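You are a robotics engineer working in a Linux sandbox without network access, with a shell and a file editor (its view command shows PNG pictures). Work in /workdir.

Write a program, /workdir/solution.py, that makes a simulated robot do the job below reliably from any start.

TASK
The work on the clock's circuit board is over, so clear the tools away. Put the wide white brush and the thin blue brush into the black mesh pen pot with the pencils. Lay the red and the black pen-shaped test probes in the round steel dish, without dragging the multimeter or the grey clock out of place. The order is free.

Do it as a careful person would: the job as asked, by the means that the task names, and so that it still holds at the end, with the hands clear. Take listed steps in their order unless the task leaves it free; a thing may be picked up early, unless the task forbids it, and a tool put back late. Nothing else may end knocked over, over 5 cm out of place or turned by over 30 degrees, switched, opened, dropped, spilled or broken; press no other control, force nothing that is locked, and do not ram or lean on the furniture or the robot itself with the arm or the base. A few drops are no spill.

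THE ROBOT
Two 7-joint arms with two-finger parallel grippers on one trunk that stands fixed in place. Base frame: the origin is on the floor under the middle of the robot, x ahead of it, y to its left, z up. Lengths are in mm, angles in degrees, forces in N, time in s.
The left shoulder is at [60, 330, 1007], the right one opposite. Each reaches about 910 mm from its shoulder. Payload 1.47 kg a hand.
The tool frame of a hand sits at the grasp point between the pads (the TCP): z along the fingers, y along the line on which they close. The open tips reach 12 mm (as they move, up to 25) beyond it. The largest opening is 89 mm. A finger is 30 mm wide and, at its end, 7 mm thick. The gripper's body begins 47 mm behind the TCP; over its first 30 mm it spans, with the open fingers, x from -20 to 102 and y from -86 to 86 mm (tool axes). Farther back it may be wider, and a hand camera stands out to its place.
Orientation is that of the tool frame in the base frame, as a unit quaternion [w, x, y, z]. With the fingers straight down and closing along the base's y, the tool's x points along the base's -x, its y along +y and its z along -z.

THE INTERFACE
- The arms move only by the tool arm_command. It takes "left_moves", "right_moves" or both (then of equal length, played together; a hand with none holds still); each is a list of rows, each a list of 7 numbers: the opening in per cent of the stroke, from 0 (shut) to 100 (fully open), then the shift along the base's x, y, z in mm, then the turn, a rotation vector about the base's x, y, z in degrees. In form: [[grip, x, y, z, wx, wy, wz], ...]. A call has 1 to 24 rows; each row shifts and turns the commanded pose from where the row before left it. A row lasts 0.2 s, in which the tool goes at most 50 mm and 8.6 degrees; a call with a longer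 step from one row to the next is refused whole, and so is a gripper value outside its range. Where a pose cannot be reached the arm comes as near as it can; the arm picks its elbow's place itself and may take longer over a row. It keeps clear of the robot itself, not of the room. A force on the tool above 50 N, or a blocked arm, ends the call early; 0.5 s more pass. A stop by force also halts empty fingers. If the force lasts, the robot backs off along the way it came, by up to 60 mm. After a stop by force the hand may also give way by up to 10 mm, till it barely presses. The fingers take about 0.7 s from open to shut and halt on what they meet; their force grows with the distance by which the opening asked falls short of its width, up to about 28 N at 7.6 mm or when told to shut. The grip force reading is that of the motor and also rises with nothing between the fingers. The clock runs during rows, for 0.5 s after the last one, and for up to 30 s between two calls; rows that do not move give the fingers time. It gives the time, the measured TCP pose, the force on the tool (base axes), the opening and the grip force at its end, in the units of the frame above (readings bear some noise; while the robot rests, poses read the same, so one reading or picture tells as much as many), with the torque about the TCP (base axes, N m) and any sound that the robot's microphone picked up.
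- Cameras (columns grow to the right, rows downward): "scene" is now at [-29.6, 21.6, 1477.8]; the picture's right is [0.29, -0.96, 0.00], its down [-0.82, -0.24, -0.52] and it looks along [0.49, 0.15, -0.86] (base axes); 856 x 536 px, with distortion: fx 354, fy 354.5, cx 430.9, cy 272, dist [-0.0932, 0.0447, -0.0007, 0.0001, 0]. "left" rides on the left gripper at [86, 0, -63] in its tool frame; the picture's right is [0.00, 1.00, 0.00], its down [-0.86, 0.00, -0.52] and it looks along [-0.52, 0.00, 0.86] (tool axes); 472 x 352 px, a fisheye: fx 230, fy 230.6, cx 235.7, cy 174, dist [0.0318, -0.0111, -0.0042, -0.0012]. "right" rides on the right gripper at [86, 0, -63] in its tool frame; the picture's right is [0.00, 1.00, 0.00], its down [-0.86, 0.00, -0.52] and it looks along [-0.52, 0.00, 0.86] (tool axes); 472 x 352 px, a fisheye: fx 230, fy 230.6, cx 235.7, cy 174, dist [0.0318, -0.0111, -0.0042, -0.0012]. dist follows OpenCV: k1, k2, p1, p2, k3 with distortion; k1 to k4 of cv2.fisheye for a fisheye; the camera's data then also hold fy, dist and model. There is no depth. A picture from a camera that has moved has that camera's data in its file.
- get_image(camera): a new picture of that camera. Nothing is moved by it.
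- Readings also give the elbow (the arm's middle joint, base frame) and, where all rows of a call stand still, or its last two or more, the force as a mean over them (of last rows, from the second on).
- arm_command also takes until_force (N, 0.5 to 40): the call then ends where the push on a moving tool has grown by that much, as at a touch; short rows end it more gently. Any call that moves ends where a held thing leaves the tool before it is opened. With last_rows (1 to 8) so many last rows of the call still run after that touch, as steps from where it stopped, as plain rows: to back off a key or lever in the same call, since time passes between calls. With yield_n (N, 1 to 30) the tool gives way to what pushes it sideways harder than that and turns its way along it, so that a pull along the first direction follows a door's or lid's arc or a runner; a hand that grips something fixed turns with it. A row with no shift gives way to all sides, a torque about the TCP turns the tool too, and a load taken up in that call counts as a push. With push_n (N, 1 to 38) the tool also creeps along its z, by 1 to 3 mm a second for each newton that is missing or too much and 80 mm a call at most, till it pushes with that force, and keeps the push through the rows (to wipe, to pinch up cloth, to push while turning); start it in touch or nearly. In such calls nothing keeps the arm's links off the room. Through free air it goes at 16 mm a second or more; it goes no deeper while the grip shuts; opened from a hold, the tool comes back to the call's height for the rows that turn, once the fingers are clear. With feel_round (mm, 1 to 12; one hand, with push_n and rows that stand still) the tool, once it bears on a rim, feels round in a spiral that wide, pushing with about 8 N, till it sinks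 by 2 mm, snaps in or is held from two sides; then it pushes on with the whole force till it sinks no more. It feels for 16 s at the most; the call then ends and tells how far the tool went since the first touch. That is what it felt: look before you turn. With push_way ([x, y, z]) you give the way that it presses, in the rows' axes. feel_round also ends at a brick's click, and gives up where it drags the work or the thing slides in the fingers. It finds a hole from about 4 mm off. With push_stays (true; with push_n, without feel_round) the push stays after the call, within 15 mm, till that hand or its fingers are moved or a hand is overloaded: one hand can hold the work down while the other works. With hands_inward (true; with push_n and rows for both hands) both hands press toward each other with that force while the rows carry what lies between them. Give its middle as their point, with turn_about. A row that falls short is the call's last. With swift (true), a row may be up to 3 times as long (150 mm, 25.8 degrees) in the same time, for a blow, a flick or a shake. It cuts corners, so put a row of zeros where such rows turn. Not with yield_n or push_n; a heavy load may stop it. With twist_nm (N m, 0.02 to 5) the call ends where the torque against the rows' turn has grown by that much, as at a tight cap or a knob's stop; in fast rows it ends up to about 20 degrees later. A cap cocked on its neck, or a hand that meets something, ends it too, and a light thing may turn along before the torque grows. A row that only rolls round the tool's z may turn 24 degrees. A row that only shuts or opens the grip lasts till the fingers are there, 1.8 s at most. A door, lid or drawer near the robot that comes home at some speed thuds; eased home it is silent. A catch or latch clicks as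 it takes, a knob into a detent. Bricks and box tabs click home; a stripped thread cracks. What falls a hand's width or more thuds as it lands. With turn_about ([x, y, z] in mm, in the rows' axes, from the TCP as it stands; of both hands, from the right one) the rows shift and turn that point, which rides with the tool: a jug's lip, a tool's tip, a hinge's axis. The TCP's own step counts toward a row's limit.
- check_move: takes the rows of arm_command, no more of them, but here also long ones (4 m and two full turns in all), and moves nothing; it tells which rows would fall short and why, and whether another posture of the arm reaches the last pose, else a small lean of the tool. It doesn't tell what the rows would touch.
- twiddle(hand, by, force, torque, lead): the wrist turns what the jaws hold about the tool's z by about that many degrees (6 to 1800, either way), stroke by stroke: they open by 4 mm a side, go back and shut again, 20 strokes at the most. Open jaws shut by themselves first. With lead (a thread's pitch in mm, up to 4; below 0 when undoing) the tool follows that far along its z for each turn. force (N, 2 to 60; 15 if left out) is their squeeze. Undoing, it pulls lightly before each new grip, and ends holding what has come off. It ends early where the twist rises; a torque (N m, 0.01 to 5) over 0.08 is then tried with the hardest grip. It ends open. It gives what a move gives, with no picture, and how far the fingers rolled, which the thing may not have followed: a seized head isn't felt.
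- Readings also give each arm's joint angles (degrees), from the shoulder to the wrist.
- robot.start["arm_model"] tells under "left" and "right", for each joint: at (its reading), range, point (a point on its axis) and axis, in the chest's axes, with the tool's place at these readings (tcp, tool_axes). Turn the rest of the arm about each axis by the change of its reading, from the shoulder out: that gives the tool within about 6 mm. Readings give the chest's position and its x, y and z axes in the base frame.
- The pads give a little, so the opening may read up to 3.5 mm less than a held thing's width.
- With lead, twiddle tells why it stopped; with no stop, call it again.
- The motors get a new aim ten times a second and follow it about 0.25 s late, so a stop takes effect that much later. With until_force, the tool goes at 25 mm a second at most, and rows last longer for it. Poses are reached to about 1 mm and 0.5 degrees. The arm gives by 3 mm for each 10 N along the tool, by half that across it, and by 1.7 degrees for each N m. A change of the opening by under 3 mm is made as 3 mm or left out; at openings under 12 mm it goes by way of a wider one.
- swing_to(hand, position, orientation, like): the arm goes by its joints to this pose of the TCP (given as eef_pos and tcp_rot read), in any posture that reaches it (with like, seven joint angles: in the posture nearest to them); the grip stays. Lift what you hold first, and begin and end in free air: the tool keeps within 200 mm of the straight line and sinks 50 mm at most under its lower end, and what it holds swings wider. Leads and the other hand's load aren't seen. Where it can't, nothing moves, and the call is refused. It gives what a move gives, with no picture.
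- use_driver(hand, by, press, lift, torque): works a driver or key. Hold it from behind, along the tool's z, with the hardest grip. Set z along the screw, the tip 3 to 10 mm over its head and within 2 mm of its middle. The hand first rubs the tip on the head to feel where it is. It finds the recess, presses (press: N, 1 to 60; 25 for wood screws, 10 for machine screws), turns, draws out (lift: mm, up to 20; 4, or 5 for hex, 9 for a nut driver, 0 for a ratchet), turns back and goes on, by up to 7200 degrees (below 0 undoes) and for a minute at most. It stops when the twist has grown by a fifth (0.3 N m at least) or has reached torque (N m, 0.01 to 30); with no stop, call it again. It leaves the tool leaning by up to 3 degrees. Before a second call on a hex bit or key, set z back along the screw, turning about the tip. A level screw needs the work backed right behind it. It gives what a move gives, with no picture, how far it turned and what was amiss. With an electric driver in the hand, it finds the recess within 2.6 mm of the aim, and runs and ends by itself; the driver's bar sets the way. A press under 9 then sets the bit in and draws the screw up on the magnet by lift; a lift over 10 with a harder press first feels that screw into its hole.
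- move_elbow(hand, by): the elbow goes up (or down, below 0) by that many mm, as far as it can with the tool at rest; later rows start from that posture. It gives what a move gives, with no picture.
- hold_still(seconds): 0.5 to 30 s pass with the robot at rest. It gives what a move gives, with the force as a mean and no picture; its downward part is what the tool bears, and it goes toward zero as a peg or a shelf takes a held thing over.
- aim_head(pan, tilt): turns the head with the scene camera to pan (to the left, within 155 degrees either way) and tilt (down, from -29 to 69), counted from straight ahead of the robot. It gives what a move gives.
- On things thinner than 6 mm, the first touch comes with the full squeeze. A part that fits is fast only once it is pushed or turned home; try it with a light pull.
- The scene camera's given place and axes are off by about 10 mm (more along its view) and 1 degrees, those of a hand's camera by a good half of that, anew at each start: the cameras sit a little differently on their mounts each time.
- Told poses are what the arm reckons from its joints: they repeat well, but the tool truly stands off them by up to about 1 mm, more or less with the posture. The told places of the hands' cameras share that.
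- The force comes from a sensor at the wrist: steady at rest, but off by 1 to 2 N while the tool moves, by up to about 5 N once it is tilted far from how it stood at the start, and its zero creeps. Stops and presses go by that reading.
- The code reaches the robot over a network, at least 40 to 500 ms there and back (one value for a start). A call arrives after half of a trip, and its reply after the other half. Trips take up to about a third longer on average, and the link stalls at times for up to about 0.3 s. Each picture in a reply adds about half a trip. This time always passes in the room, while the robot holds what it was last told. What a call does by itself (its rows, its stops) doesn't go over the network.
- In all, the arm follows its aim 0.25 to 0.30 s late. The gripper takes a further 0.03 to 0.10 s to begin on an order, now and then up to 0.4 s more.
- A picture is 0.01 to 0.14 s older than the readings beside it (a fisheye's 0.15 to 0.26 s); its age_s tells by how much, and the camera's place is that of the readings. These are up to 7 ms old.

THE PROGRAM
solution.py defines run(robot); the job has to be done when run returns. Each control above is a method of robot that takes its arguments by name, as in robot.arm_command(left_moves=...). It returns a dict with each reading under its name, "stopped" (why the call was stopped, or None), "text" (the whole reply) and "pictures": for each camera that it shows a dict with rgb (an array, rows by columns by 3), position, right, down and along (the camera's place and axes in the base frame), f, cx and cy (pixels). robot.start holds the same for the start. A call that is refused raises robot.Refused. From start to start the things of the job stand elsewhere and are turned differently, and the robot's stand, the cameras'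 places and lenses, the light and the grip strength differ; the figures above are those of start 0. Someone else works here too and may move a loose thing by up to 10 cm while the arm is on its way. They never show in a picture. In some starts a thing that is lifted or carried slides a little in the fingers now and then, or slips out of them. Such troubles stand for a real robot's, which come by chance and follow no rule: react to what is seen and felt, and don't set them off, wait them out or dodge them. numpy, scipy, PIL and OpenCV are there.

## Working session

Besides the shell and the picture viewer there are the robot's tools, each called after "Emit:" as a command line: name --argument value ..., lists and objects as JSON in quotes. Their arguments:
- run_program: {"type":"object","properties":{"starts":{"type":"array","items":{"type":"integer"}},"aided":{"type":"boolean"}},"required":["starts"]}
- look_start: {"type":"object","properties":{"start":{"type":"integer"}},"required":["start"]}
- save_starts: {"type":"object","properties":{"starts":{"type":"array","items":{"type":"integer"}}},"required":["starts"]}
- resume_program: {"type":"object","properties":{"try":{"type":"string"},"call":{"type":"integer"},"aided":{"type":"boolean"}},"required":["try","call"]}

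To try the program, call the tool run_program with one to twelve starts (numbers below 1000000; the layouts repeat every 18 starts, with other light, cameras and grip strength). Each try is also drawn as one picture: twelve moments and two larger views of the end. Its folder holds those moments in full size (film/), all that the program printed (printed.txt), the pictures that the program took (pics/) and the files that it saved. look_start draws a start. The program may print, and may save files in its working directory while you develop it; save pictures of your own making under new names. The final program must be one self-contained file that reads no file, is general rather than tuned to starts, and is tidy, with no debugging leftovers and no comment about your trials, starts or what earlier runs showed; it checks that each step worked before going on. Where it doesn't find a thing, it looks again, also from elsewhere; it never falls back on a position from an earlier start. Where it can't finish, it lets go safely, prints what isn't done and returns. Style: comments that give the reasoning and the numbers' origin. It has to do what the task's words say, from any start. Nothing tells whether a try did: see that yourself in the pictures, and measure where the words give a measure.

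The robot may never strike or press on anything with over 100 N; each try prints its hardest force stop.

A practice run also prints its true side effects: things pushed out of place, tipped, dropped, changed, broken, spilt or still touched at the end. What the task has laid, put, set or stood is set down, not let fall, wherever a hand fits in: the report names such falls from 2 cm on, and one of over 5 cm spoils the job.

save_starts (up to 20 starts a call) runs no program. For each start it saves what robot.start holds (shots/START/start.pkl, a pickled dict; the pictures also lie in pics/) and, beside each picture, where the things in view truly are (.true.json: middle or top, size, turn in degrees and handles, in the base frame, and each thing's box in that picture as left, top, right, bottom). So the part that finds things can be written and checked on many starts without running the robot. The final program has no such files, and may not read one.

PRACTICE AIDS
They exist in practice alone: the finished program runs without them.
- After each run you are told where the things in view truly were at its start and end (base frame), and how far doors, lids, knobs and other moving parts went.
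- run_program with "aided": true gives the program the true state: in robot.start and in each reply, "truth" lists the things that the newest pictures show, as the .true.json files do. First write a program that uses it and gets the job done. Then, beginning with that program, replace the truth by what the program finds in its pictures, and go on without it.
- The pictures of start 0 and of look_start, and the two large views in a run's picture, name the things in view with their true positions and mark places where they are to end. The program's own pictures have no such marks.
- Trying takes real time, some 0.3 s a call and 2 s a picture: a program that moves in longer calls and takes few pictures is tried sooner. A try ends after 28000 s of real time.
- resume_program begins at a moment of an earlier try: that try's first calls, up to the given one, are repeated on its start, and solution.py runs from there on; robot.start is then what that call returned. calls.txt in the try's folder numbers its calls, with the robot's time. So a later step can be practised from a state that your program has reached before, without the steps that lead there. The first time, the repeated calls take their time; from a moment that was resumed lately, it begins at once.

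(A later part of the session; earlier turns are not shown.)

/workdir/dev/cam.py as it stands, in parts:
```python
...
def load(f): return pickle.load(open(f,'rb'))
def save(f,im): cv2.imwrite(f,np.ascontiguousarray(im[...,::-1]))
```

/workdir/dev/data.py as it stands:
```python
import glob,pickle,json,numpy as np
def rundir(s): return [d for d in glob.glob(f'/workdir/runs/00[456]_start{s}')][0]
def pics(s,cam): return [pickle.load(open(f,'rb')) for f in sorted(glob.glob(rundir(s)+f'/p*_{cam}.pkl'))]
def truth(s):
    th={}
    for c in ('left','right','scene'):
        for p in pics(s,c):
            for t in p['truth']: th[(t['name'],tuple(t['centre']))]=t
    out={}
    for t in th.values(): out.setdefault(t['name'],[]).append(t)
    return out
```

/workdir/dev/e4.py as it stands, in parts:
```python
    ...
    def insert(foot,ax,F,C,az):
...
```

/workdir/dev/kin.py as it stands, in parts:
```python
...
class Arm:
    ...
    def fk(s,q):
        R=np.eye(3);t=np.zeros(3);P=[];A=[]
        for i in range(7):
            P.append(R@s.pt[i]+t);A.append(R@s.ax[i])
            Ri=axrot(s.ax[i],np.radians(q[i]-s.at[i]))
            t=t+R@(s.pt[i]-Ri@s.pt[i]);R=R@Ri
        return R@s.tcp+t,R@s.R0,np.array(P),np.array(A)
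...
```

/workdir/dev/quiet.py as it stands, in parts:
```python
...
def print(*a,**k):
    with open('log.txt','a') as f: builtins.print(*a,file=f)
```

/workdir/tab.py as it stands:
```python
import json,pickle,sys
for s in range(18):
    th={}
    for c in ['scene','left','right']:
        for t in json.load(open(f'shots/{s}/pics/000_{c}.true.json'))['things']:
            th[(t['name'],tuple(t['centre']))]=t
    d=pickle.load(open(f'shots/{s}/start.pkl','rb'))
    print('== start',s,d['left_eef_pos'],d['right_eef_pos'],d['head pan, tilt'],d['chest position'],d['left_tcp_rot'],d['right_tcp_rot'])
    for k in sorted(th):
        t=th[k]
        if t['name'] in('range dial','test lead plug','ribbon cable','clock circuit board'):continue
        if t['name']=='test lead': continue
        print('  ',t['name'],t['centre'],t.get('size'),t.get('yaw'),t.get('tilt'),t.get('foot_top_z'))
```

```bash
cd /workdir && python tab.py | grep -E "==|probe|brush|pot|dish|multimeter|pencil" | cut -c1-170
```

```text
== start 0 [365.5, 283.6, 1078.4] [319.6, -23.0, 1147.1] [16.6, 59.0] [-0.1, 0.0, 1007.1] [0.0, 0.0, 1.0, 0.0] [0.0, 0.0, 1.0, 0.0]
   fine brush [641.0, -207.0, 756.0] [168.0, 9.0, 6.0] 88.0 30 [751.0, 761.0]
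   flat brush [629.0, 106.0, 774.0] [178.0, 27.0, 8.0] 171.0 12 [751.0, 796.0]
   multimeter [490.0, 263.0, 766.0] [68.0, 126.0, 26.0] -172.0 0 [753.0, 779.0]
   pen pot [534.0, -165.0, 802.0] [80.0, 80.0, 98.0] -149.0 0 [753.0, 851.0]
   short pencil [542.0, -155.0, 823.0] [8.0, 7.0, 153.0] -149.0 34 [757.0, 888.0]
   steel parts dish [572.0, 444.0, 774.0] [150.0, 146.0, 42.0] -84.0 0 [753.0, 795.0]
   test probe [607.0, 271.0, 759.0] [112.0, 13.0, 13.0] -88.0 1 [751.0, 767.0]
   test probe [739.0, 515.0, 759.0] [112.0, 13.0, 13.0] 97.0 2 [751.0, 767.0]
== start 1 [350.6, 301.8, 1144.2] [459.8, -52.8, 1102.9] [15.4, 44.1] [-0.0, 0.0, 1007.0] [0.001, 0.0, 1.0, 0.0] [0.0, 0.0, 1.0, 0.0]
   fine brush [589.0, -87.0, 756.0] [168.0, 9.0, 6.0] 0.0 30 [751.0, 761.0]
   flat brush [629.0, 106.0, 774.0] [178.0, 27.0, 8.0] 171.0 12 [751.0, 796.0]
   multimeter [500.0, 233.0, 766.0] [68.0, 126.0, 26.0] -16.0 0 [753.0, 779.0]
   pen pot [550.0, -164.0, 802.0] [80.0, 80.0, 98.0] 103.0 0 [753.0, 851.0]
   short pencil [543.0, -153.0, 823.0] [8.0, 7.0, 153.0] 103.0 34 [757.0, 888.0]
   short pencil [557.0, -175.0, 823.0] [8.0, 7.0, 153.0] 103.0 34 [757.0, 888.0]
   steel parts dish [580.0, 460.0, 774.0] [150.0, 146.0, 42.0] -90.0 0 [753.0, 795.0]
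   test probe [607.0, 271.0, 759.0] [112.0, 13.0, 13.0] -88.0 6 [751.0, 767.0]
   test probe [656.0, 350.0, 759.0] [112.0, 13.0, 13.0] -90.0 14 [750.0, 768.0]
== start 2 [415.9, 281.8, 1095.5] [457.2, -71.9, 1144.1] [22.4, 50.5] [0.0, -0.2, 1007.0] [0.0, 0.001, 1.0, 0.0] [0.0, 0.0, 1.0, 0.0]
   fine brush [629.0, -206.0, 756.0] [168.0, 9.0, 6.0] -99.0 30 [751.0, 761.0]
   flat brush [579.0, 106.0, 774.0] [178.0, 27.0, 8.0] 171.0 12 [751.0, 796.0]
   multimeter [443.0, 220.0, 766.0] [68.0, 126.0, 26.0] 7.0 0 [753.0, 779.0]
   pen pot [521.0, -211.0, 802.0] [80.0, 80.0, 98.0] -20.0 0 [753.0, 851.0]
   short pencil [508.0, -211.0, 823.0] [8.0, 7.0, 153.0] -20.0 34 [757.0, 888.0]
   short pencil [534.0, -211.0, 823.0] [8.0, 7.0, 153.0] -20.0 34 [757.0, 888.0]
   steel parts dish [530.0, 460.0, 774.0] [150.0, 146.0, 42.0] -90.0 0 [753.0, 795.0]
   test probe [557.0, 271.0, 759.0] [112.0, 13.0, 13.0] -88.0 1 [751.0, 767.0]
   test probe [673.0, 510.0, 759.0] [112.0, 13.0, 13.0] -69.0 15 [750.0, 768.0]
== start 3 [330.2, 211.3, 1160.7] [461.8, -28.3, 1076.9] [26.2, 49.1] [-0.0, -0.0, 1006.9] [0.0, 0.0, 1.0, 0.0] [0.0, 0.0, 1.0, 0.0]
   fine brush [552.0, -109.0, 756.0] [168.0, 9.0, 6.0] -90.0 1 [753.0, 759.0]
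   flat brush [679.0, 106.0, 774.0] [178.0, 27.0, 8.0] 171.0 12 [751.0, 796.0]
   multimeter [566.0, 317.0, 766.0] [68.0, 126.0, 26.0] -105.0 0 [753.0, 779.0]
   pen pot [639.0, -107.0, 802.0] [80.0, 80.0, 98.0] -155.0 0 [753.0, 851.0]
   short pencil [630.0, -116.0, 823.0] [8.0, 7.0, 153.0] -155.0 34 [757.0, 888.0]
   short pencil [648.0, -98.0, 823.0] [8.0, 7.0, 153.0] -155.0 34 [757.0, 888.0]
   steel parts dish [630.0, 460.0, 774.0] [150.0, 146.0, 42.0] -90.0 0 [753.0, 796.0]
   test probe [657.0, 271.0, 759.0] [112.0, 13.0, 13.0] -88.0 4 [751.0, 767.0]
   test probe [705.0, 350.0, 759.0] [112.0, 13.0, 13.0] -90.0 4 [751.0, 767.0]
== start 4 [328.6, 325.8, 1154.7] [387.8, -56.0, 1093.0] [5.0, 40.7] [0.1, -0.1, 1007.2] [0.001, 0.0, 1.0, 0.0] [0.0, 0.0, 1.0, 0.0]
   fine brush [639.0, -35.0, 756.0] [168.0, 9.0, 6.0] 0.0 0 [753.0, 759.0]
   flat brush [679.0, 156.0, 774.0] [178.0, 27.0, 8.0] 171.0 12 [751.0, 796.0]
   multimeter [569.0, 346.0, 766.0] [68.0, 126.0, 26.0] 180.0 0 [753.0, 779.0]
   pen pot [582.0, -135.0, 802.0] [80.0, 80.0, 98.0] 93.0 0 [753.0, 851.0]
   short pencil [577.0, -123.0, 823.0] [8.0, 7.0, 153.0] 93.0 34 [757.0, 888.0]
   short pencil [587.0, -147.0, 823.0] [8.0, 7.0, 153.0] 93.0 34 [757.0, 888.0]
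   steel parts dish [630.0, 510.0, 774.0] [150.0, 146.0, 42.0] -90.0 0 [753.0, 795.0]
   test probe [657.0, 321.0, 759.0] [112.0, 13.0, 13.0] -88.0 4 [751.0, 767.0]
   test probe [706.0, 400.0, 759.0] [112.0, 13.0, 13.0] -90.0 10 [750.0, 768.0]
== start 5 [363.4, 378.5, 1093.1] [318.6, -34.4, 1152.6] [19.7, 45.1] [-0.1, 0.1, 1007.0] [0.0, 0.0, 1.0, 0.0] [0.0, 0.0, 1.0, 0.0]
   fine brush [624.0, -205.0, 756.0] [168.0, 9.0, 6.0] -8.0 30 [751.0, 761.0]
   flat brush [629.0, 156.0, 774.0] [178.0, 27.0, 8.0] 171.0 12 [751.0, 796.0]
   multimeter [510.0, 316.0, 766.0] [68.0, 126.0, 26.0] -1.0 0 [753.0, 779.0]
   pen pot [530.0, -116.0, 802.0] [80.0, 80.0, 98.0] -169.0 0 [753.0, 851.0]
   short pencil [519.0, -123.0, 823.0] [8.0, 7.0, 153.0] -169.0 34 [757.0, 888.0]
   short pencil [541.0, -110.0, 823.0] [8.0, 7.0, 153.0] -169.0 34 [757.0, 888.0]
   steel parts dish [580.0, 510.0, 774.0] [150.0, 146.0, 42.0] -90.0 0 [753.0, 795.0]
   test probe [583.0, 361.0, 760.0] [112.0, 13.0, 13.0] 97.0 2 [752.0, 768.0]
   test probe [755.0, 530.0, 758.0] [112.0, 13.0, 13.0] -174.0 22 [749.0, 768.0]
== start 6 [382.7, 259.5, 1091.7] [391.5, -10.4, 1142.3] [10.7, 41.1] [0.1, 0.3, 1007.1] [0.002, 0.0, 1.0, 0.001] [0.0, 0.0, 1.0, -0.001]
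   fine brush [631.0, -25.0, 756.0] [168.0, 9.0, 6.0] -6.0 30 [751.0, 761.0]
   flat brush [679.0, 156.0, 774.0] [178.0, 27.0, 8.0] 171.0 12 [751.0, 796.0]
   multimeter [568.0, 313.0, 766.0] [68.0, 126.0, 26.0] -12.0 0 [753.0, 779.0]
   pen pot [668.0, -188.0, 802.0] [80.0, 80.0, 98.0] -170.0 0 [753.0, 851.0]
   steel parts dish [630.0, 510.0, 774.0] [150.0, 146.0, 42.0] -90.0 0 [753.0, 795.0]
   test probe [657.0, 321.0, 759.0] [112.0, 13.0, 13.0] -88.0 2 [751.0, 767.0]
   test probe [707.0, 400.0, 758.0] [112.0, 13.0, 13.0] -90.0 22 [749.0, 768.0]
== start 7 [373.8, 271.5, 1104.2] [387.8, -54.3, 1096.9] [16.4, 48.3] [0.1, -0.1, 1007.0] [-0.001, 0.001, 1.0, -0.002] [0.0, 0.0, 1.0, 0.0]
   fine brush [621.0, -137.0, 756.0] [168.0, 9.0, 6.0] -77.0 30 [751.0, 761.0]
   flat brush [579.0, 107.0, 774.0] [178.0, 27.0, 8.0] 171.0 12 [751.0, 796.0]
   multimeter [471.0, 302.0, 766.0] [68.0, 126.0, 26.0] -18.0 0 [753.0, 779.0]
   pen pot [456.0, -245.0, 802.0] [80.0, 80.0, 98.0] 48.0 0 [753.0, 851.0]
   short pencil [451.0, -257.0, 823.0] [8.0, 7.0, 153.0] 48.0 34 [757.0, 888.0]
   short pencil [461.0, -233.0, 823.0] [8.0, 7.0, 153.0] 48.0 34 [757.0, 888.0]
   steel parts dish [530.0, 460.0, 774.0] [150.0, 146.0, 42.0] -90.0 0 [753.0, 795.0]
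   test probe [557.0, 271.0, 759.0] [112.0, 13.0, 13.0] -88.0 6 [751.0, 767.0]
   test probe [606.0, 350.0, 759.0] [112.0, 13.0, 13.0] -89.0 14 [750.0, 768.0]
== start 8 [368.7, 279.1, 1089.3] [536.6, -74.3, 1119.1] [21.8, 58.8] [0.1, -0.1, 1007.0] [0.0, 0.0, 1.0, 0.0] [0.001, 0.0, 1.0, 0.0]
   fine brush [467.0, -143.0, 756.0] [168.0, 9.0, 6.0] 89.0 30 [751.0, 761.0]
   flat brush [629.0, 106.0, 774.0] [178.0, 27.0, 8.0] 171.0 12 [751.0, 796.0]
   multimeter [510.0, 299.0, 766.0] [68.0, 126.0, 26.0] -50.0 0 [753.0, 779.0]
   pen pot [535.0, -195.0, 802.0] [80.0, 80.0, 98.0] -12.0 0 [753.0, 851.0]
   short pencil [522.0, -197.0, 823.0] [8.0, 7.0, 153.0] -12.0 34 [757.0, 888.0]
   short pencil [548.0, -193.0, 823.0] [8.0, 7.0, 153.0] -12.0 34 [757.0, 888.0]
   steel parts dish [580.0, 460.0, 774.0] [150.0, 146.0, 42.0] -90.0 1 [753.0, 796.0]
   test probe [607.0, 271.0, 759.0] [112.0, 13.0, 13.0] -88.0 2 [751.0, 767.0]
   test probe [744.0, 452.0, 758.0] [112.0, 13.0, 13.0] -179.0 22 [749.0, 768.0]
== start 9 [379.3, 265.1, 1140.5] [378.6, -100.3, 1101.2] [1.6, 45.0] [0.1, 0.0, 1006.9] [0.0, 0.001, 1.0, 0.0] [-0.001, 0.001, 1.0, 0.0]
   fine brush [630.0, -171.0, 756.0] [168.0, 9.0, 6.0] -103.0 0 [753.0, 759.0]
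   flat brush [629.0, 106.0, 774.0] [178.0, 27.0, 8.0] 171.0 12 [751.0, 796.0]
   multimeter [531.0, 279.0, 766.0] [68.0, 126.0, 26.0] -5.0 0 [753.0, 779.0]
   pen pot [540.0, -181.0, 802.0] [80.0, 80.0, 98.0] 113.0 0 [753.0, 851.0]
   short pencil [531.0, -172.0, 823.0] [8.0, 7.0, 153.0] 113.0 34 [757.0, 888.0]
   short pencil [549.0, -191.0, 823.0] [8.0, 7.0, 153.0] 113.0 34 [757.0, 888.0]
   steel parts dish [544.0, 444.0, 774.0] [150.0, 146.0, 42.0] 9.0 0 [753.0, 795.0]
   test probe [607.0, 271.0, 759.0] [112.0, 13.0, 13.0] -88.0 4 [751.0, 767.0]
   test probe [656.0, 350.0, 759.0] [112.0, 13.0, 13.0] -89.0 17 [749.0, 768.0]
== start 10 [346.2, 306.7, 1131.3] [389.6, -40.5, 1093.4] [27.0, 47.6] [-0.1, -0.0, 1007.0] [-0.001, 0.0, 1.0, 0.001] [0.0, 0.0, 1.0, -0.001]
   fine brush [490.0, -42.0, 756.0] [168.0, 9.0, 6.0] -91.0 30 [751.0, 761.0]
   flat brush [629.0, 156.0, 774.0] [178.0, 27.0, 8.0] 171.0 12 [751.0, 796.0]
   multimeter [513.0, 358.0, 769.0] [68.0, 126.0, 26.0] 89.0 2 [753.0, 785.0]
   pen pot [582.0, -79.0, 802.0] [80.0, 80.0, 98.0] -132.0 0 [753.0, 851.0]
   short pencil [577.0, -91.0, 823.0] [8.0, 7.0, 153.0] -132.0 34 [757.0, 888.0]
   short pencil [587.0, -67.0, 823.0] [8.0, 7.0, 153.0] -132.0 34 [757.0, 888.0]
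   steel parts dish [580.0, 510.0, 774.0] [150.0, 146.0, 42.0] -90.0 0 [753.0, 795.0]
   test probe [607.0, 321.0, 759.0] [112.0, 13.0, 13.0] -88.0 4 [751.0, 767.0]
   test probe [730.0, 588.0, 759.0] [112.0, 13.0, 13.0] 103.0 7 [750.0, 767.0]
== start 11 [390.0, 249.2, 1091.6] [386.7, -63.7, 1102.8] [14.9, 44.3] [0.1, -0.1, 1007.0] [0.0, 0.0, 1.0, 0.0] [0.0, 0.0, 1.0, 0.0]
   fine brush [559.0, -131.0, 756.0] [168.0, 9.0, 6.0] -20.0 30 [751.0, 761.0]
   flat brush [679.0, 106.0, 774.0] [178.0, 27.0, 8.0] 171.0 12 [751.0, 796.0]
   multimeter [540.0, 284.0, 768.0] [68.0, 126.0, 26.0] 158.0 2 [753.0, 783.0]
   pen pot [656.0, -258.0, 802.0] [80.0, 80.0, 98.0] 115.0 0 [753.0, 851.0]
   short pencil [647.0, -249.0, 823.0] [8.0, 7.0, 153.0] 115.0 34 [757.0, 888.0]
   steel parts dish [630.0, 460.0, 774.0] [150.0, 146.0, 42.0] -90.0 0 [753.0, 795.0]
   test probe [657.0, 271.0, 759.0] [112.0, 13.0, 13.0] -88.0 1 [751.0, 767.0]
   test probe [703.0, 350.0, 758.0] [112.0, 13.0, 13.0] -90.0 23 [749.0, 768.0]
== start 12 [380.5, 263.1, 1087.9] [317.9, -42.3, 1152.9] [15.3, 50.0] [0.1, 0.1, 1006.9] [0.0, 0.0, 1.0, 0.0] [0.0, 0.0, 1.0, 0.0]
   fine brush [574.0, -112.0, 756.0] [168.0, 9.0, 6.0] 180.0 30 [751.0, 761.0]
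   flat brush [629.0, 107.0, 774.0] [178.0, 27.0, 8.0] 171.0 12 [751.0, 796.0]
   multimeter [512.0, 270.0, 766.0] [68.0, 126.0, 26.0] -20.0 0 [753.0, 779.0]
   pen pot [529.0, -192.0, 802.0] [80.0, 80.0, 98.0] 15.0 0 [753.0, 851.0]
   short pencil [518.0, -199.0, 823.0] [8.0, 7.0, 153.0] 15.0 34 [757.0, 888.0]
   short pencil [540.0, -185.0, 823.0] [8.0, 7.0, 153.0] 15.0 34 [757.0, 888.0]
   steel parts dish [580.0, 460.0, 774.0] [150.0, 146.0, 42.0] -90.0 0 [753.0, 795.0]
   test probe [607.0, 271.0, 759.0] [112.0, 13.0, 13.0] -88.0 2 [751.0, 767.0]
   test probe [766.0, 501.0, 759.0] [112.0, 13.0, 13.0] 53.0 8 [750.0, 767.0]
== start 13 [302.7, 248.0, 1169.6] [505.1, -84.1, 1102.5] [8.4, 55.4] [0.0, 0.0, 1006.9] [0.0, 0.002, 1.0, 0.001] [0.001, 0.001, 1.0, 0.001]
   fine brush [718.0, -73.0, 756.0] [168.0, 9.0, 6.0] 25.0 30 [751.0, 761.0]
   flat brush [679.0, 156.0, 774.0] [178.0, 27.0, 8.0] 171.0 12 [751.0, 796.0]
   multimeter [540.0, 336.0, 766.0] [68.0, 126.0, 26.0] -3.0 0 [753.0, 779.0]
   pen pot [675.0, -200.0, 802.0] [80.0, 80.0, 98.0] -165.0 0 [753.0, 851.0]
   short pencil [664.0, -207.0, 823.0] [8.0, 7.0, 153.0] -165.0 34 [757.0, 888.0]
   short pencil [686.0, -193.0, 823.0] [8.0, 7.0, 153.0] -165.0 34 [757.0, 888.0]
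   steel parts dish [630.0, 510.0, 774.0] [150.0, 146.0, 42.0] -90.0 0 [753.0, 795.0]
   test probe [657.0, 321.0, 759.0] [112.0, 13.0, 13.0] -88.0 6 [751.0, 767.0]
   test probe [706.0, 400.0, 759.0] [112.0, 13.0, 13.0] -90.0 13 [750.0, 768.0]
== start 14 [352.0, 300.9, 1093.9] [390.0, -35.5, 1070.6] [15.9, 58.4] [-0.1, -0.1, 1007.2] [0.0, 0.0, 1.0, 0.0] [0.0, 0.0, 1.0, 0.0]
   fine brush [455.0, -115.0, 756.0] [168.0, 9.0, 6.0] 79.0 30 [751.0, 761.0]
   flat brush [579.0, 156.0, 774.0] [178.0, 27.0, 8.0] 171.0 12 [751.0, 796.0]
   multimeter [467.0, 276.0, 766.0] [68.0, 126.0, 26.0] 15.0 0 [753.0, 779.0]
   pen pot [623.0, -95.0, 802.0] [80.0, 80.0, 98.0] 140.0 0 [753.0, 851.0]
   short pencil [611.0, -91.0, 823.0] [8.0, 7.0, 153.0] 140.0 34 [757.0, 888.0]
   short pencil [635.0, -100.0, 823.0] [8.0, 7.0, 153.0] 140.0 34 [757.0, 888.0]
   steel parts dish [530.0, 510.0, 774.0] [150.0, 146.0, 42.0] -90.0 0 [753.0, 795.0]
   test probe [557.0, 321.0, 759.0] [112.0, 13.0, 13.0] -88.0 2 [751.0, 767.0]
   test probe [717.0, 597.0, 758.0] [112.0, 13.0, 13.0] 95.0 22 [749.0, 768.0]
== start 15 [348.3, 304.2, 1163.4] [319.6, -24.9, 1140.0] [22.7, 49.0] [-0.1, 0.1, 1006.9] [0.0, 0.0, 1.0, 0.0] [-0.001, 0.001, 1.0, 0.0]
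   fine brush [538.0, -77.0, 756.0] [168.0, 9.0, 6.0] 178.0 30 [751.0, 761.0]
   flat brush [579.0, 106.0, 774.0] [178.0, 27.0, 8.0] 171.0 12 [751.0, 796.0]
   multimeter [434.0, 269.0, 766.0] [68.0, 126.0, 26.0] 178.0 0 [753.0, 779.0]
   pen pot [486.0, -175.0, 802.0] [80.0, 80.0, 98.0] -73.0 0 [753.0, 851.0]
   short pencil [478.0, -165.0, 823.0] [8.0, 7.0, 153.0] -73.0 34 [757.0, 888.0]
   short pencil [494.0, -185.0, 823.0] [8.0, 7.0, 153.0] -73.0 34 [757.0, 888.0]
   steel parts dish [530.0, 460.0, 774.0] [150.0, 146.0, 42.0] -90.0 0 [753.0, 795.0]
   test probe [557.0, 271.0, 759.0] [112.0, 13.0, 13.0] -88.0 7 [750.0, 767.0]
   test probe [735.0, 510.0, 758.0] [112.0, 13.0, 13.0] -61.0 22 [749.0, 768.0]
== start 16 [390.6, 248.8, 1063.1] [386.8, -63.1, 1095.9] [18.4, 46.8] [-0.0, 0.1, 1007.1] [0.0, 0.0, 1.0, -0.001] [0.001, 0.0, 1.0, 0.0]
   fine brush [480.0, -176.0, 756.0] [168.0, 9.0, 6.0] -87.0 1 [753.0, 759.0]
   flat brush [629.0, 106.0, 774.0] [178.0, 27.0, 8.0] 171.0 12 [751.0, 796.0]
   multimeter [511.0, 303.0, 766.0] [68.0, 126.0, 26.0] 16.0 0 [753.0, 779.0]
   pen pot [585.0, -133.0, 802.0] [80.0, 80.0, 98.0] 60.0 0 [753.0, 851.0]
   short pencil [583.0, -146.0, 823.0] [8.0, 7.0, 153.0] 60.0 34 [757.0, 888.0]
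   short pencil [587.0, -120.0, 823.0] [8.0, 7.0, 153.0] 60.0 34 [757.0, 888.0]
   steel parts dish [580.0, 460.0, 774.0] [150.0, 146.0, 42.0] -90.0 0 [753.0, 795.0]
   test probe [607.0, 271.0, 759.0] [112.0, 13.0, 13.0] -88.0 6 [751.0, 767.0]
   test probe [656.0, 350.0, 759.0] [112.0, 13.0, 13.0] -89.0 15 [750.0, 768.0]
== start 17 [401.2, 230.4, 1070.2] [381.5, -88.1, 1077.4] [2.7, 57.1] [0.1, 0.0, 1007.0] [0.0, 0.0, 1.0, 0.0] [0.0, 0.0, 1.0, 0.0]
   fine brush [506.0, -189.0, 756.0] [168.0, 9.0, 6.0] -81.0 0 [753.0, 759.0]
   flat brush [629.0, 107.0, 774.0] [178.0, 27.0, 8.0] 171.0 12 [751.0, 796.0]
   multimeter [531.0, 279.0, 766.0] [68.0, 126.0, 26.0] -5.0 0 [753.0, 779.0]
   pen pot [600.0, -217.0, 802.0] [80.0, 80.0, 98.0] -143.0 0 [753.0, 851.0]
   short pencil [593.0, -228.0, 823.0] [8.0, 7.0, 153.0] -143.0 34 [757.0, 888.0]
   short pencil [607.0, -206.0, 823.0] [8.0, 7.0, 153.0] -143.0 34 [757.0, 888.0]
   steel parts dish [580.0, 460.0, 774.0] [150.0, 146.0, 42.0] -90.0 0 [753.0, 795.0]
   test probe [607.0, 271.0, 759.0] [112.0, 13.0, 13.0] -88.0 3 [751.0, 767.0]
   test probe [656.0, 350.0, 759.0] [112.0, 13.0, 13.0] -89.0 17 [749.0, 768.0]
```

View /workdir/start0/pics/000_scene.png

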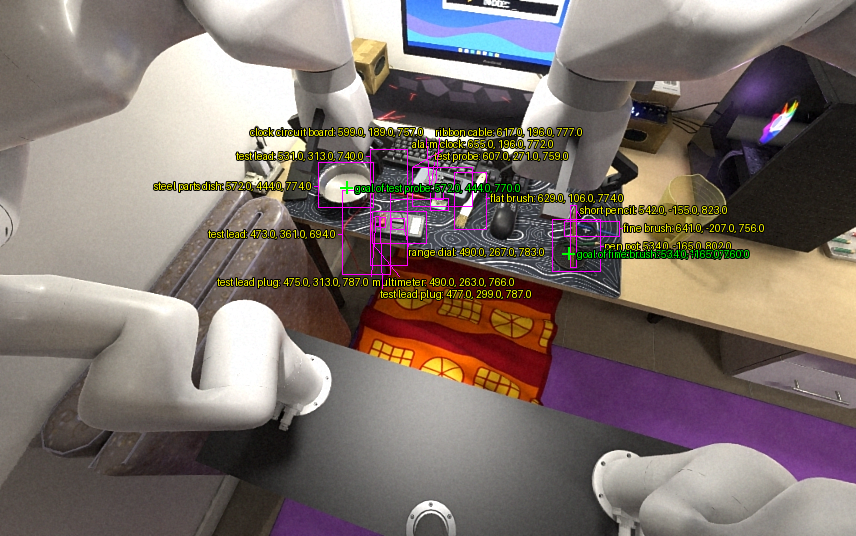

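```bash
cd /workdir && cat dev/t3.py dev/t2.py && ls runs/005_start0 runs/005_start0/pics runs/007_start0 && python - <<'E'
import sys; sys.path.insert(0,'dev')
from data import *; from cam import *
P=pics(3,'left')+pics(3,'right')
im=[p['rgb'] for p in P]
im=np.vstack([np.hstack(im[0:4]),np.hstack(im[4:8]),np.hstack(im[8:10]+[im[0]*0]*2)])
save('v/a.png',im)
print(P[0]['truth'])
E
```

```text
import sys; sys.path.insert(0,'/workdir/dev')
from calib import *
from scipy.ndimage import map_coordinates as mc
C=pickle.load(open('dev/calib.pkl','rb'))
def rz(views,c,rs,zs):
    th=np.radians(np.arange(0,360,4)); out=0
    for p in views:
        g=cv2.GaussianBlur(np.log(p['rgb'].astype(np.float32).mean(2)+10),(0,0),.6)
        P=np.stack(np.broadcast_arrays(c[0]+rs[None,:,None]*np.cos(th),c[1]+rs[None,:,None]*np.sin(th),zs[:,None,None]),-1)
        uv=project(p,P); v=mc(g,[uv[...,1],uv[...,0]],order=1); d=np.abs(np.gradient(v,axis=1)); ok=(uv[...,1]<225)&(uv[...,1]>3)&(uv[...,0]>3)&(uv[...,0]<468)
        out=out+(np.minimum(d,.15)*ok).sum(2)/ok.sum(2).clip(20)
    return out
o=[]
for s in (3,8,10):
    T=truth(s)
    a=rz([corrected(p,C[s,'left']) for p in pics(s,'left')],T['steel parts dish'][0]['centre'],np.arange(45,85,.5),np.arange(805,748,-.5))
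    b=rz([corrected(p,C[s,'right']) for p in pics(s,'right')],T['pen pot'][0]['centre'],np.arange(25,55,.5),np.arange(862,748,-1.))
    for m,r0,z0,dz in((a,45,805,.5),(b,25,862,1)):
        from scipy.ndimage import maximum_filter
        pk=np.argwhere((m==maximum_filter(m,7))); pk=sorted(pk,key=lambda k:-m[tuple(k)])[:4]
        print(s,[(r0+.5*j,z0-dz*i,round(float(m[i,j]),2)) for i,j in pk.__iter__()].__repr__().replace('np.float64',''))
# hand outline
import glob
fs=sorted(glob.glob('runs/003_start0/p*_left.pkl'))
ims=[]
for k,ax in((1,'y'),(2,'y'),(3,'y'),(0,'x')):
    p=corrected(load(fs[k]),C[0,'left']); st=p['state']; t=np.array(st['right_eef_pos']); q=st['right_tcp_rot']; R=Rot.from_quat([*q[1:],q[0]]).as_matrix()
    u=np.arange(-120,120,.5);v=np.arange(-260,40,.5)
    off=R[:,0]*0 if ax=='y' else R[:,1]*0
    P=t+off+u[None,:,None]*R[:,1 if ax=='y' else 0]+v[:,None,None]*R[:,2]
    uv=project(p,P).astype(np.float32); im=cv2.remap(p['rgb'],uv[...,0],uv[...,1],cv2.INTER_CUBIC)
    im=(255*(im/255.)**.6).astype(np.uint8); g=im.copy()
    for x in range(0,480,40): cv2.line(g,(x,0),(x,600),(255,255,0) if x!=240 else (255,0,0))
    for y in range(0,600,40): cv2.line(g,(0,y),(480,y),(255,255,0) if y!=520 else (255,0,0))
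    ims.append(cv2.addWeighted(im,.6,g,.4,0))
save('v/a.png',np.hstack(ims))
import sys; sys.path.insert(0,'/workdir/dev')
from calib import *
C=pickle.load(open('dev/calib.pkl','rb'))
ims=[]
for s in (0,3,7,10,12,15):
    c=C[s,'left']
    acc=0;W=0
    for p in pics(s,'left')[1:]:
        p=corrected(p,c)
        m=np.ones((352,472),np.float32); m[215:,:]=0; m[215:320,175:300]=1
        q=dict(p); q['rgb']=m
        w=ortho(q,440,900,200,680,z=c[6]+4)
        im=ortho(p,440,900,200,680,z=c[6]+4).astype(np.float32)
        im=cv2.GaussianBlur(im,(0,0),1)
        ch=(im[...,2]-0.5*im[...,0]-0.5*im[...,1])/(im.mean(2)+10)
        acc=acc+w*ch;W=W+w
    ch=acc/(W+1e-3); med=np.median(ch[W>1])
    im=np.clip(128+(ch-med)*500,0,255).astype(np.uint8); im=np.dstack([im]*3)
    cv2.putText(im,f'{s} {med:.2f}',(3,18),0,.6,(255,255,0),2); ims.append(im)
save('v/a.png',np.vstack([np.hstack(ims[i:i+3]) for i in (0,3)]))
# shapes
def strip(p,t,dz=0,tilt=0):
    a=np.radians(t['yaw']); d=np.array([np.cos(a)*np.cos(tilt),np.sin(a)*np.cos(tilt),np.sin(tilt)]); n=np.array([-np.sin(a),np.cos(a),0])
    u=np.arange(-100,100,.2);v=np.arange(-18,18,.2)
    P=np.array(t['centre'])+u[None,:,None]*d+v[:,None,None]*n+[0,0,dz]
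    uv=project(p,P).astype(np.float32); im=cv2.remap(p['rgb'],uv[...,0],uv[...,1],cv2.INTER_CUBIC)
    for k in range(0,1000,50): cv2.line(im,(k,0),(k,8 if k!=500 else 25),(255,255,0))
    return im
o=[]
for s in (8,12):
    T=truth(s); L=[corrected(p,C[s,'left']) for p in pics(s,'left')];R=[corrected(p,C[s,'right']) for p in pics(s,'right')]
    pr=sorted(T['test probe'],key=lambda t:t['centre'][0])
    o.append(np.vstack([strip(L[3],pr[0]),strip(L[2],pr[1]),strip(R[3],T['flat brush'][0],tilt=np.radians(-12)),strip(R[2 if s==12 else 4],T['fine brush'][0])]))
save('v/b.png',np.hstack(o))
runs/005_start0:
calls.txt
film
film.png
log.txt
p00_right.pkl
p01_right.pkl
p02_right.pkl
p03_right.pkl
p04_right.pkl
p05_left.pkl
p06_left.pkl
p07_left.pkl
p08_left.pkl
p09_left.pkl
p10_scene.pkl
pics
printed.txt
solution.py

runs/005_start0/pics:
000_left.json
000_left.png
000_right.json
000_right.png
000_scene.json
000_scene.png
002_right.json
002_right.png
004_right.json
004_right.png
007_right.json
007_right.png
009_right.json
009_right.png
012_right.json
012_right.png
016_left.json
016_left.png
018_left.json
018_left.png
021_left.json
021_left.png
023_left.json
023_left.png
026_left.json
026_left.png
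029_scene.json
029_scene.png

runs/007_start0:
calls.txt
film
film.png
log.txt
p00_left.pkl
p01_left.pkl
p02_left.pkl
p03_left.pkl
p04_left.pkl
p05_left.pkl
p06_left.pkl
p07_left.pkl
p08_left.pkl
p09_left.pkl
p10_left.pkl
p11_left.pkl
p12_left.pkl
p13_left.pkl
p14_left.pkl
p15_left.pkl
p16_left.pkl
p17_right.pkl
p18_right.pkl
p19_right.pkl
p20_left.pkl
p21_right.pkl
p22_left.pkl
p23_left.pkl
p24_left.pkl
p25_left.pkl
p26_right.pkl
p27_right.pkl
p28_right.pkl
p29_left.pkl
p30_right.pkl
p31_left.pkl
p32_left.pkl
p33_left.pkl
p34_left.pkl
p35_right.pkl
pics
printed.txt
solution.py
[{'name': 'flat brush', 'centre': [679.0, 106.0, 774.0], 'size': [178.0, 27.0, 8.0], 'yaw': 171.0, 'tilt': 12, 'foot_top_z': [751.0, 796.0]}, {'name': 'pen pot', 'centre': [639.0, -107.0, 802.0], 'size': [80.0, 80.0, 98.0], 'yaw': -155.0, 'tilt': 0, 'foot_top_z': [753.0, 851.0]}, {'name': 'fine brush', 'centre': [552.0, -109.0, 756.0], 'size': [168.0, 9.0, 6.0], 'yaw': -90.0, 'tilt': 1, 'foot_top_z': [753.0, 759.0]}, {'name': 'test probe', 'centre': [657.0, 271.0, 759.0], 'size': [112.0, 13.0, 13.0], 'yaw': -88.0, 'tilt': 4, 'foot_top_z': [751.0, 767.0]}, {'name': 'steel parts dish', 'centre': [630.0, 460.0, 774.0], 'size': [150.0, 146.0, 42.0], 'yaw': -90.0, 'tilt': 0, 'foot_top_z': [753.0, 796.0]}, {'name': 'test probe', 'centre': [705.0, 350.0, 759.0], 'size': [112.0, 13.0, 13.0], 'yaw': -90.0, 'tilt': 4, 'foot_top_z': [751.0, 767.0]}, {'name': 'multimeter', 'centre': [566.0, 317.0, 766.0], 'size': [68.0, 126.0, 26.0], 'yaw': -105.0, 'tilt': 0, 'foot_top_z': [753.0, 779.0]}, {'name': 'alarm clock', 'centre': [705.0, 196.0, 772.0], 'size': [150.0, 70.0, 39.0], 'yaw': -95.0, 'tilt': 0, 'foot_top_z': [753.0, 792.0]}, {'name': 'test lead plug', 'centre': [527.0, 319.0, 787.0], 'size': [21.0, 9.0, 15.0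], 'yaw': -105.0, 'tilt': 0, 'foot_top_z': [780.0, 795.0]}, {'name': 'range dial', 'centre': [562.0, 318.0, 783.0], 'handles': [[562.0, 318.0, 786.0]], 'moves': 'turns', 'axis': [0.0, 0.0, -1.0], 'pivot': [562.0, 318.0, 779.0], 'now': 135.0, 'shut_open': [0.0, 270.0]}, {'name': 'test lead plug', 'centre': [514.0, 322.0, 787.0], 'size': [21.0, 9.0, 15.0], 'yaw': -105.0, 'tilt': 0, 'foot_top_z': [780.0, 795.0]}, {'name': 'test lead', 'centre': [607.0, 383.0, 755.0], 'corners': [[730.0, 332.0, 764.0], [695.0, 446.0, 756.0], [485.0, 428.0, 729.0], [517.0, 335.0, 790.0]], 'top_z': 791.0}, {'name': 'sys key', 'centre': [770.0, 370.0, 782.0], 'moves': 'slides', 'axis': [0.0, 0.0, -1.0], 'now': -0.0, 'shut_open': [0.0, 4.0]}, {'name': 'ctrl key', 'centre': [771.0, 394.0, 782.0], 'moves': 'slides', 'axis': [0.0, 0.0, -1.0], 'now': -0.0, 'shut_open': [0.0, 4.0]}, {'name': 'alt key', 'centre': [769.0, 347.0, 782.0], 'moves': 'slides', 'axis': [0.0, 0.0, -1.0], 'now': -0.0, 'shut_open': [0.0, 4.0]}, {'name': 'ribbon cable', 'centre': [667.0, 196.0, 777.0], 'corners': [[677.0, 187.0, 788.0], [678.0, 204.0, 788.0], [662.0, 204.0, 765.0], [663.0, 187.0, 766.0]], 'top_z': 788.0, 'own_corners': [[664.0, 204.0, 762.0], [664.0, 187.0, 762.0], [677.0, 187.0, 788.0], [678.0, 204.0, 788.0]], 'lies_open': 0.53}]
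```

View /workdir/v/a.png

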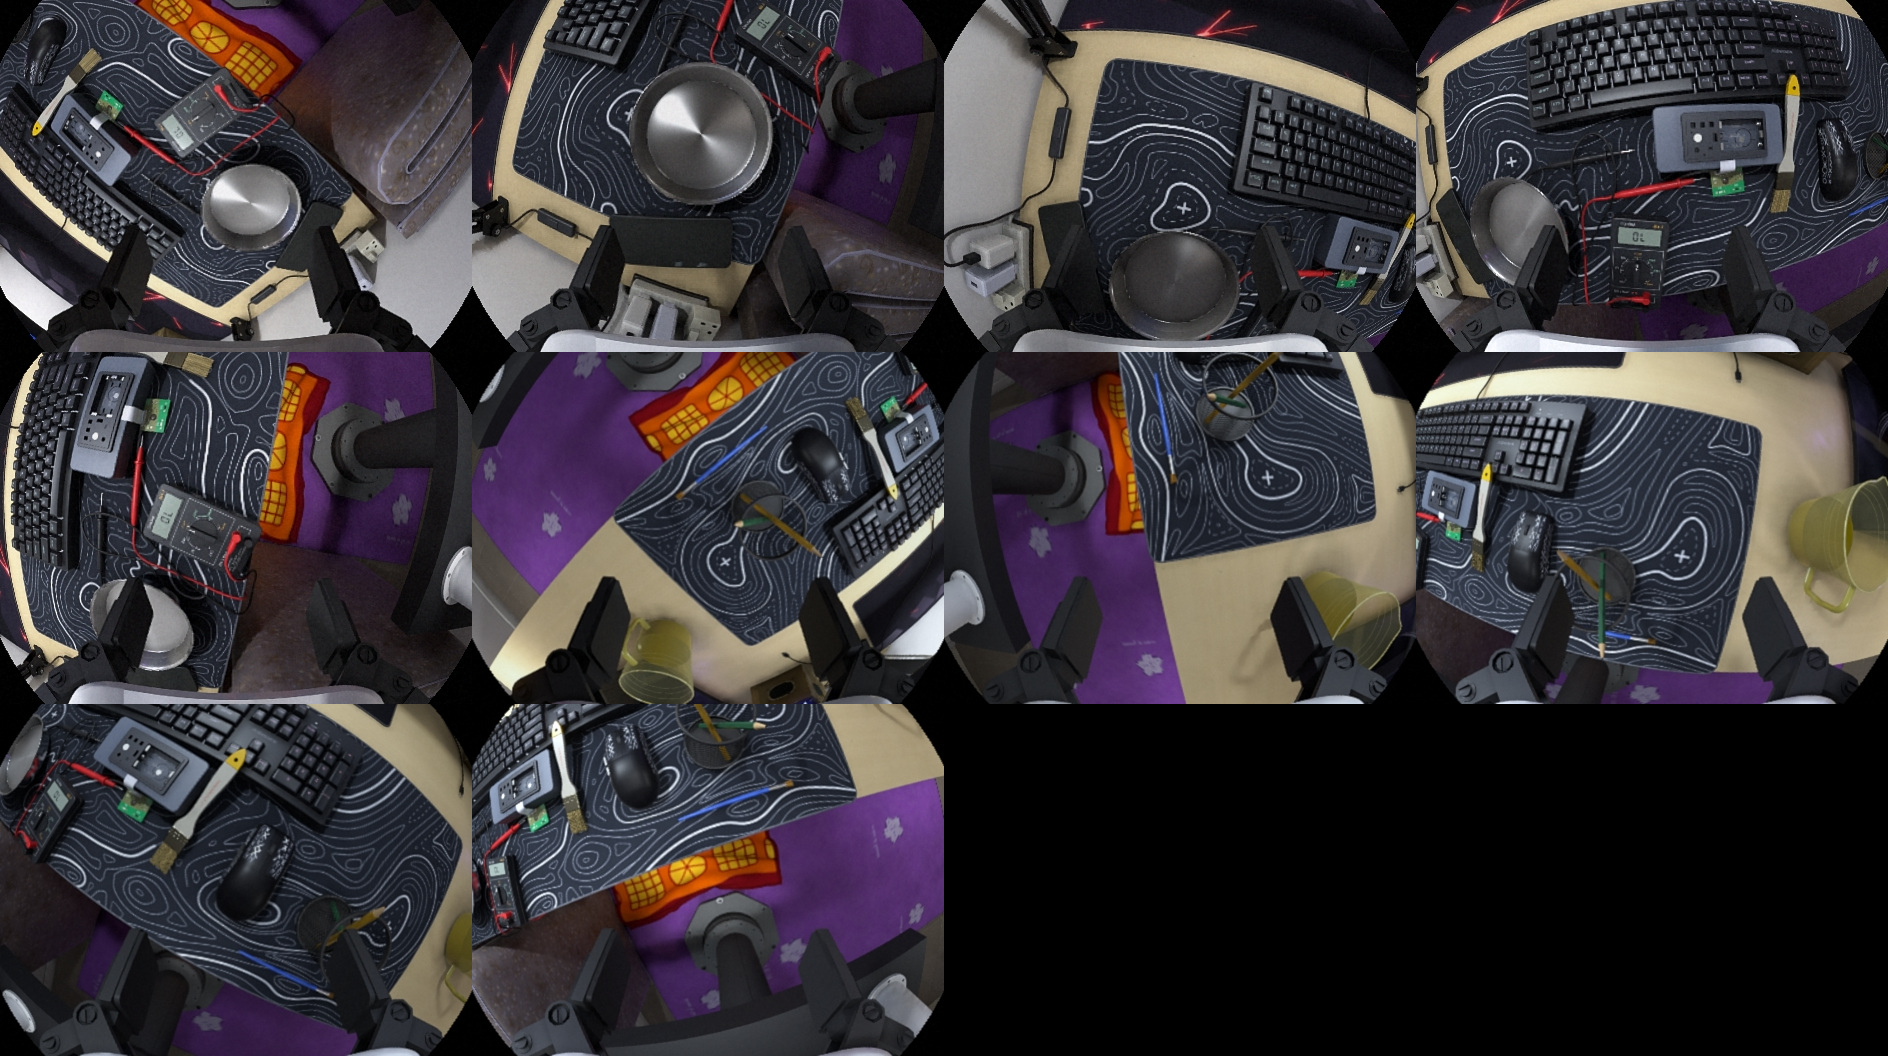

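```bash
cd /workdir && python - <<'E'
import sys,pickle; sys.path.insert(0,'dev')
from kin import *; from base import *
np.set_printoptions(suppress=True,precision=1,linewidth=200)
st=pickle.load(open('shots/0/start.pkl','rb'))
for h in ('left','right'):
    A=Arm(st,h); print(h,A.rng.tolist())
    p,R,P,Ax=A.fk(np.zeros(7)); print(P,np.round(Ax,2),p,np.round(R,2))
print(open('runs/007_start0/log.txt').read()[-5500:])
E
```

```text
left [[-175.0, 175.0], [-116.0, 118.0], [-175.0, 175.0], [-3.0, 181.0], [-175.0, 175.0], [-95.0, 178.0], [-175.0, 175.0]]
[[  59.9  330.  1007.1]
 [  59.9  330.  1007.1]
 [  59.9  330.  1300.1]
 [ 112.4  330.  1300.1]
 [  34.8  330.  1642.5]
 [  34.8  330.  1642.5]
 [ -41.2  330.  1739.5]] [[ 0.  0. -1.]
 [-0.  1.  0.]
 [ 0. -0. -1.]
 [ 0.  1. -0.]
 [-0. -0. -1.]
 [ 0.  1. -0.]
 [ 0. -0. -1.]] [ -41.1  329.9 1889.3] [[-1. -0. -0.]
 [ 0. -1.  0.]
 [-0.  0.  1.]]
right [[-175.0, 175.0], [-116.0, 118.0], [-175.0, 175.0], [-3.0, 181.0], [-175.0, 175.0], [-95.0, 178.0], [-175.0, 175.0]]
[[  59.9 -330.  1007.1]
 [  59.9 -330.  1007.1]
 [  59.9 -330.  1300.1]
 [ 112.4 -330.  1300.1]
 [  35.  -330.  1642.6]
 [  35.  -330.  1642.6]
 [ -41.  -330.  1739.6]] [[ 0.  0.  1.]
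 [ 0.  1.  0.]
 [ 0. -0.  1.]
 [-0.  1. -0.]
 [ 0. -0.  1.]
 [-0.  1. -0.]
 [ 0. -0.  1.]] [ -40.9 -330.1 1889.4] [[-1.  0.  0.]
 [-0. -1. -0.]
 [ 0. -0.  1.]]
]), ('fine brush', [641.0, -207.0, 756.0], 88.0, 27, [751.0, 760.0]), ('test probe', [577.0, 429.0, 773.0], 2.0, 20, [765.0, 781.0]), ('test probe', [711.0, 488.0, 759.0], 48.0, 77, [751.0, 768.0]), ('short pencil', [542.0, -155.0, 823.0], -149.0, 34, [757.0, 888.0]), ('short pencil', [526.0, -175.0, 823.0], -149.0, 34, [757.0, 888.0])]
right to [ 643. -155.  978.] err [-0.6  0.1 -1. ] [ 0.2 -0.   0.2] None [14.3, 27.3, 3.3, 78.6, -1.5, 74.0, -70.6] F [0.1, 0.4, 0.2] gap 6.1 27.1 t 168.4
  T [('flat brush', [580.0, -208.0, 757.0], -121.0, 0, [752.0, 761.0]), ('fine brush', [641.0, -207.0, 955.0], 88.0, 26, [949.0, 960.0]), ('test probe', [577.0, 429.0, 773.0], 2.0, 20, [765.0, 781.0]), ('test probe', [711.0, 488.0, 759.0], 48.0, 77, [751.0, 768.0]), ('short pencil', [542.0, -155.0, 823.0], -149.0, 34, [757.0, 888.0]), ('short pencil', [526.0, -175.0, 823.0], -149.0, 34, [757.0, 888.0])]
right swing [ 461. -119. 1036.] err [2.5 1.3 6.2] stopped (right hand): the held thing left the tool; the commanded pose is now the measured one [ 56.  26.   0. 144.  65. -94. -15.] [-22.2, -36.2, 73.0, 152.1, -102.8, 52.0, 151.2] [-70.1, -223.0, 1252.9] 0.0 175.6
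left swing [ 534.  267. 1000.] err [ 0.9 -0.6 -0.1] None [ 16.   4.  -0. 107. -20.  75. -67.] [11.5, 4.4, 5.2, 107.1, -20.3, 75.4, -67.0] [132.1, 310.0, 1295.1] 17.9 177.8
  T [('flat brush', [580.0, -208.0, 757.0], -121.0, 0, [752.0, 761.0]), ('fine brush', [526.0, -134.0, 854.0], -84.0, 150, [849.0, 858.0]), ('test probe', [577.0, 429.0, 773.0], 2.0, 20, [765.0, 781.0]), ('test probe', [711.0, 488.0, 759.0], 48.0, 77, [751.0, 768.0]), ('short pencil', [538.0, -154.0, 822.0], 118.0, 35, [757.0, 887.0]), ('short pencil', [525.0, -173.0, 822.0], -149.0, 35, [757.0, 886.0])]
  T [('flat brush', [580.0, -208.0, 757.0], -121.0, 0, [752.0, 761.0]), ('fine brush', [526.0, -134.0, 854.0], -84.0, 150, [849.0, 858.0]), ('test probe', [577.0, 429.0, 773.0], 2.0, 20, [765.0, 781.0]), ('test probe', [711.0, 488.0, 759.0], 48.0, 77, [751.0, 768.0]), ('short pencil', [538.0, -154.0, 822.0], 118.0, 35, [757.0, 887.0]), ('short pencil', [525.0, -173.0, 822.0], -149.0, 35, [757.0, 886.0])]
right to [ 467. -123.  996.] err [-0.2 -0.   0.3] [0.1 0.1 0. ] None [-33.2, -32.1, 86.8, 153.3, -106.3, 58.7, 160.6] F [-0.1, 1.2, 0.2] gap 0.0 22.4 t 182.7
right to [ 480. -134.  903.] err [ 0.7  2.  -0.5] [-0.2  0.1  0.2] None [-66.0, -38.2, 122.3, 148.6, -105.7, 65.9, 175.4] F [0.1, 0.9, 0.4] gap 0.0 23.0 t 187.6
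  T [('flat brush', [580.0, -208.0, 757.0], -121.0, 0, [752.0, 761.0]), ('fine brush', [526.0, -134.0, 854.0], -84.0, 150, [849.0, 858.0]), ('test probe', [577.0, 429.0, 773.0], 2.0, 20, [765.0, 781.0]), ('test probe', [711.0, 488.0, 759.0], 48.0, 77, [751.0, 768.0]), ('short pencil', [538.0, -154.0, 822.0], 118.0, 35, [757.0, 887.0]), ('short pencil', [525.0, -173.0, 822.0], -149.0, 35, [757.0, 886.0])]
right to [ 483. -137.  880.] err [ 0.6 -0.9 -0.2] [ 0.3  0.1 -0.1] None [-88.9, -31.1, 144.1, 147.8, -110.4, 79.7, 175.4] F [0.0, 1.2, 0.4] gap 0.0 22.4 t 192.7
  T [('flat brush', [580.0, -208.0, 757.0], -121.0, 0, [752.0, 761.0]), ('fine brush', [526.0, -134.0, 854.0], -84.0, 150, [849.0, 858.0]), ('test probe', [577.0, 429.0, 773.0], 2.0, 20, [765.0, 781.0]), ('test probe', [711.0, 488.0, 759.0], 48.0, 77, [751.0, 768.0]), ('short pencil', [538.0, -154.0, 822.0], 118.0, 35, [757.0, 887.0]), ('short pencil', [525.0, -173.0, 822.0], -149.0, 35, [757.0, 886.0])]
right jaws 14.0 gap 14.1 0.0 [483.3, -137.7, 879.7] [0.1, 1.2, 0.6] None 195.9
  T [('flat brush', [580.0, -208.0, 757.0], -121.0, 0, [752.0, 761.0]), ('fine brush', [526.0, -134.0, 854.0], -84.0, 150, [849.0, 858.0]), ('test probe', [577.0, 429.0, 773.0], 2.0, 20, [765.0, 781.0]), ('test probe', [711.0, 488.0, 759.0], 48.0, 77, [751.0, 768.0]), ('short pencil', [538.0, -154.0, 822.0], 118.0, 35, [757.0, 887.0]), ('short pencil', [525.0, -173.0, 822.0], -149.0, 35, [757.0, 886.0])]
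right to [ 434. -130.  872.] err [ 0.1 -0.5 -0. ] [-0.1 -0.3  0. ] None [-83.7, -30.5, 148.8, 151.0, -101.7, 83.5, 175.4] F [-0.1, 0.7, 0.6] gap 14.1 0.1 t 199.6
right to [ 435. -130.  972.] err [-0.3  0.2 -0.6] [ 0.   0.2 -0.1] None [-76.2, -0.1, 137.4, 159.1, -111.1, 90.9, 155.1] F [0.1, 0.7, 0.2] gap 14.1 0.1 t 201.2
  T [('flat brush', [580.0, -208.0, 757.0], -121.0, 0, [752.0, 761.0]), ('fine brush', [526.0, -134.0, 854.0], -84.0, 150, [849.0, 858.0]), ('test probe', [577.0, 429.0, 773.0], 2.0, 20, [765.0, 781.0]), ('test probe', [711.0, 488.0, 759.0], 48.0, 77, [751.0, 768.0]), ('short pencil', [525.0, -173.0, 822.0], -149.0, 35, [757.0, 886.0]), ('short pencil', [538.0, -154.0, 822.0], 118.0, 35, [757.0, 887.0])]
left swing [ 376.  400. 1073.] err [-0.2  0.3  0.2] None [-14. -39.  -0. 136.   3.  73. -15.] [-13.2, -38.7, -0.9, 135.7, 2.2, 73.3, -14.4] [-78.9, 298.1, 1268.8] 17.9 205.3
right jaws 89 gap 88.9 0.0 [434.3, -130.1, 971.7] [0.3, 1.1, 0.1] None 207.2
right swing [ 461. -165. 1001.] err [ 0.3  0.3 -0.2] None [ 26. -21.   0. 138. -12.  45.  33.] [25.9, -20.6, -0.1, 137.8, -12.0, 45.6, 33.0] [11.1, -354.0, 1299.9] 88.9 211.2
  T [('flat brush', [580.0, -208.0, 757.0], -121.0, 0, [752.0, 761.0]), ('fine brush', [526.0, -134.0, 854.0], -84.0, 150, [849.0, 858.0]), ('test probe', [577.0, 429.0, 773.0], 2.0, 20, [765.0, 781.0]), ('test probe', [711.0, 488.0, 759.0], 48.0, 77, [751.0, 768.0]), ('short pencil', [525.0, -173.0, 822.0], -149.0, 35, [757.0, 886.0]), ('short pencil', [538.0, -154.0, 822.0], 118.0, 35, [757.0, 887.0])]
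```

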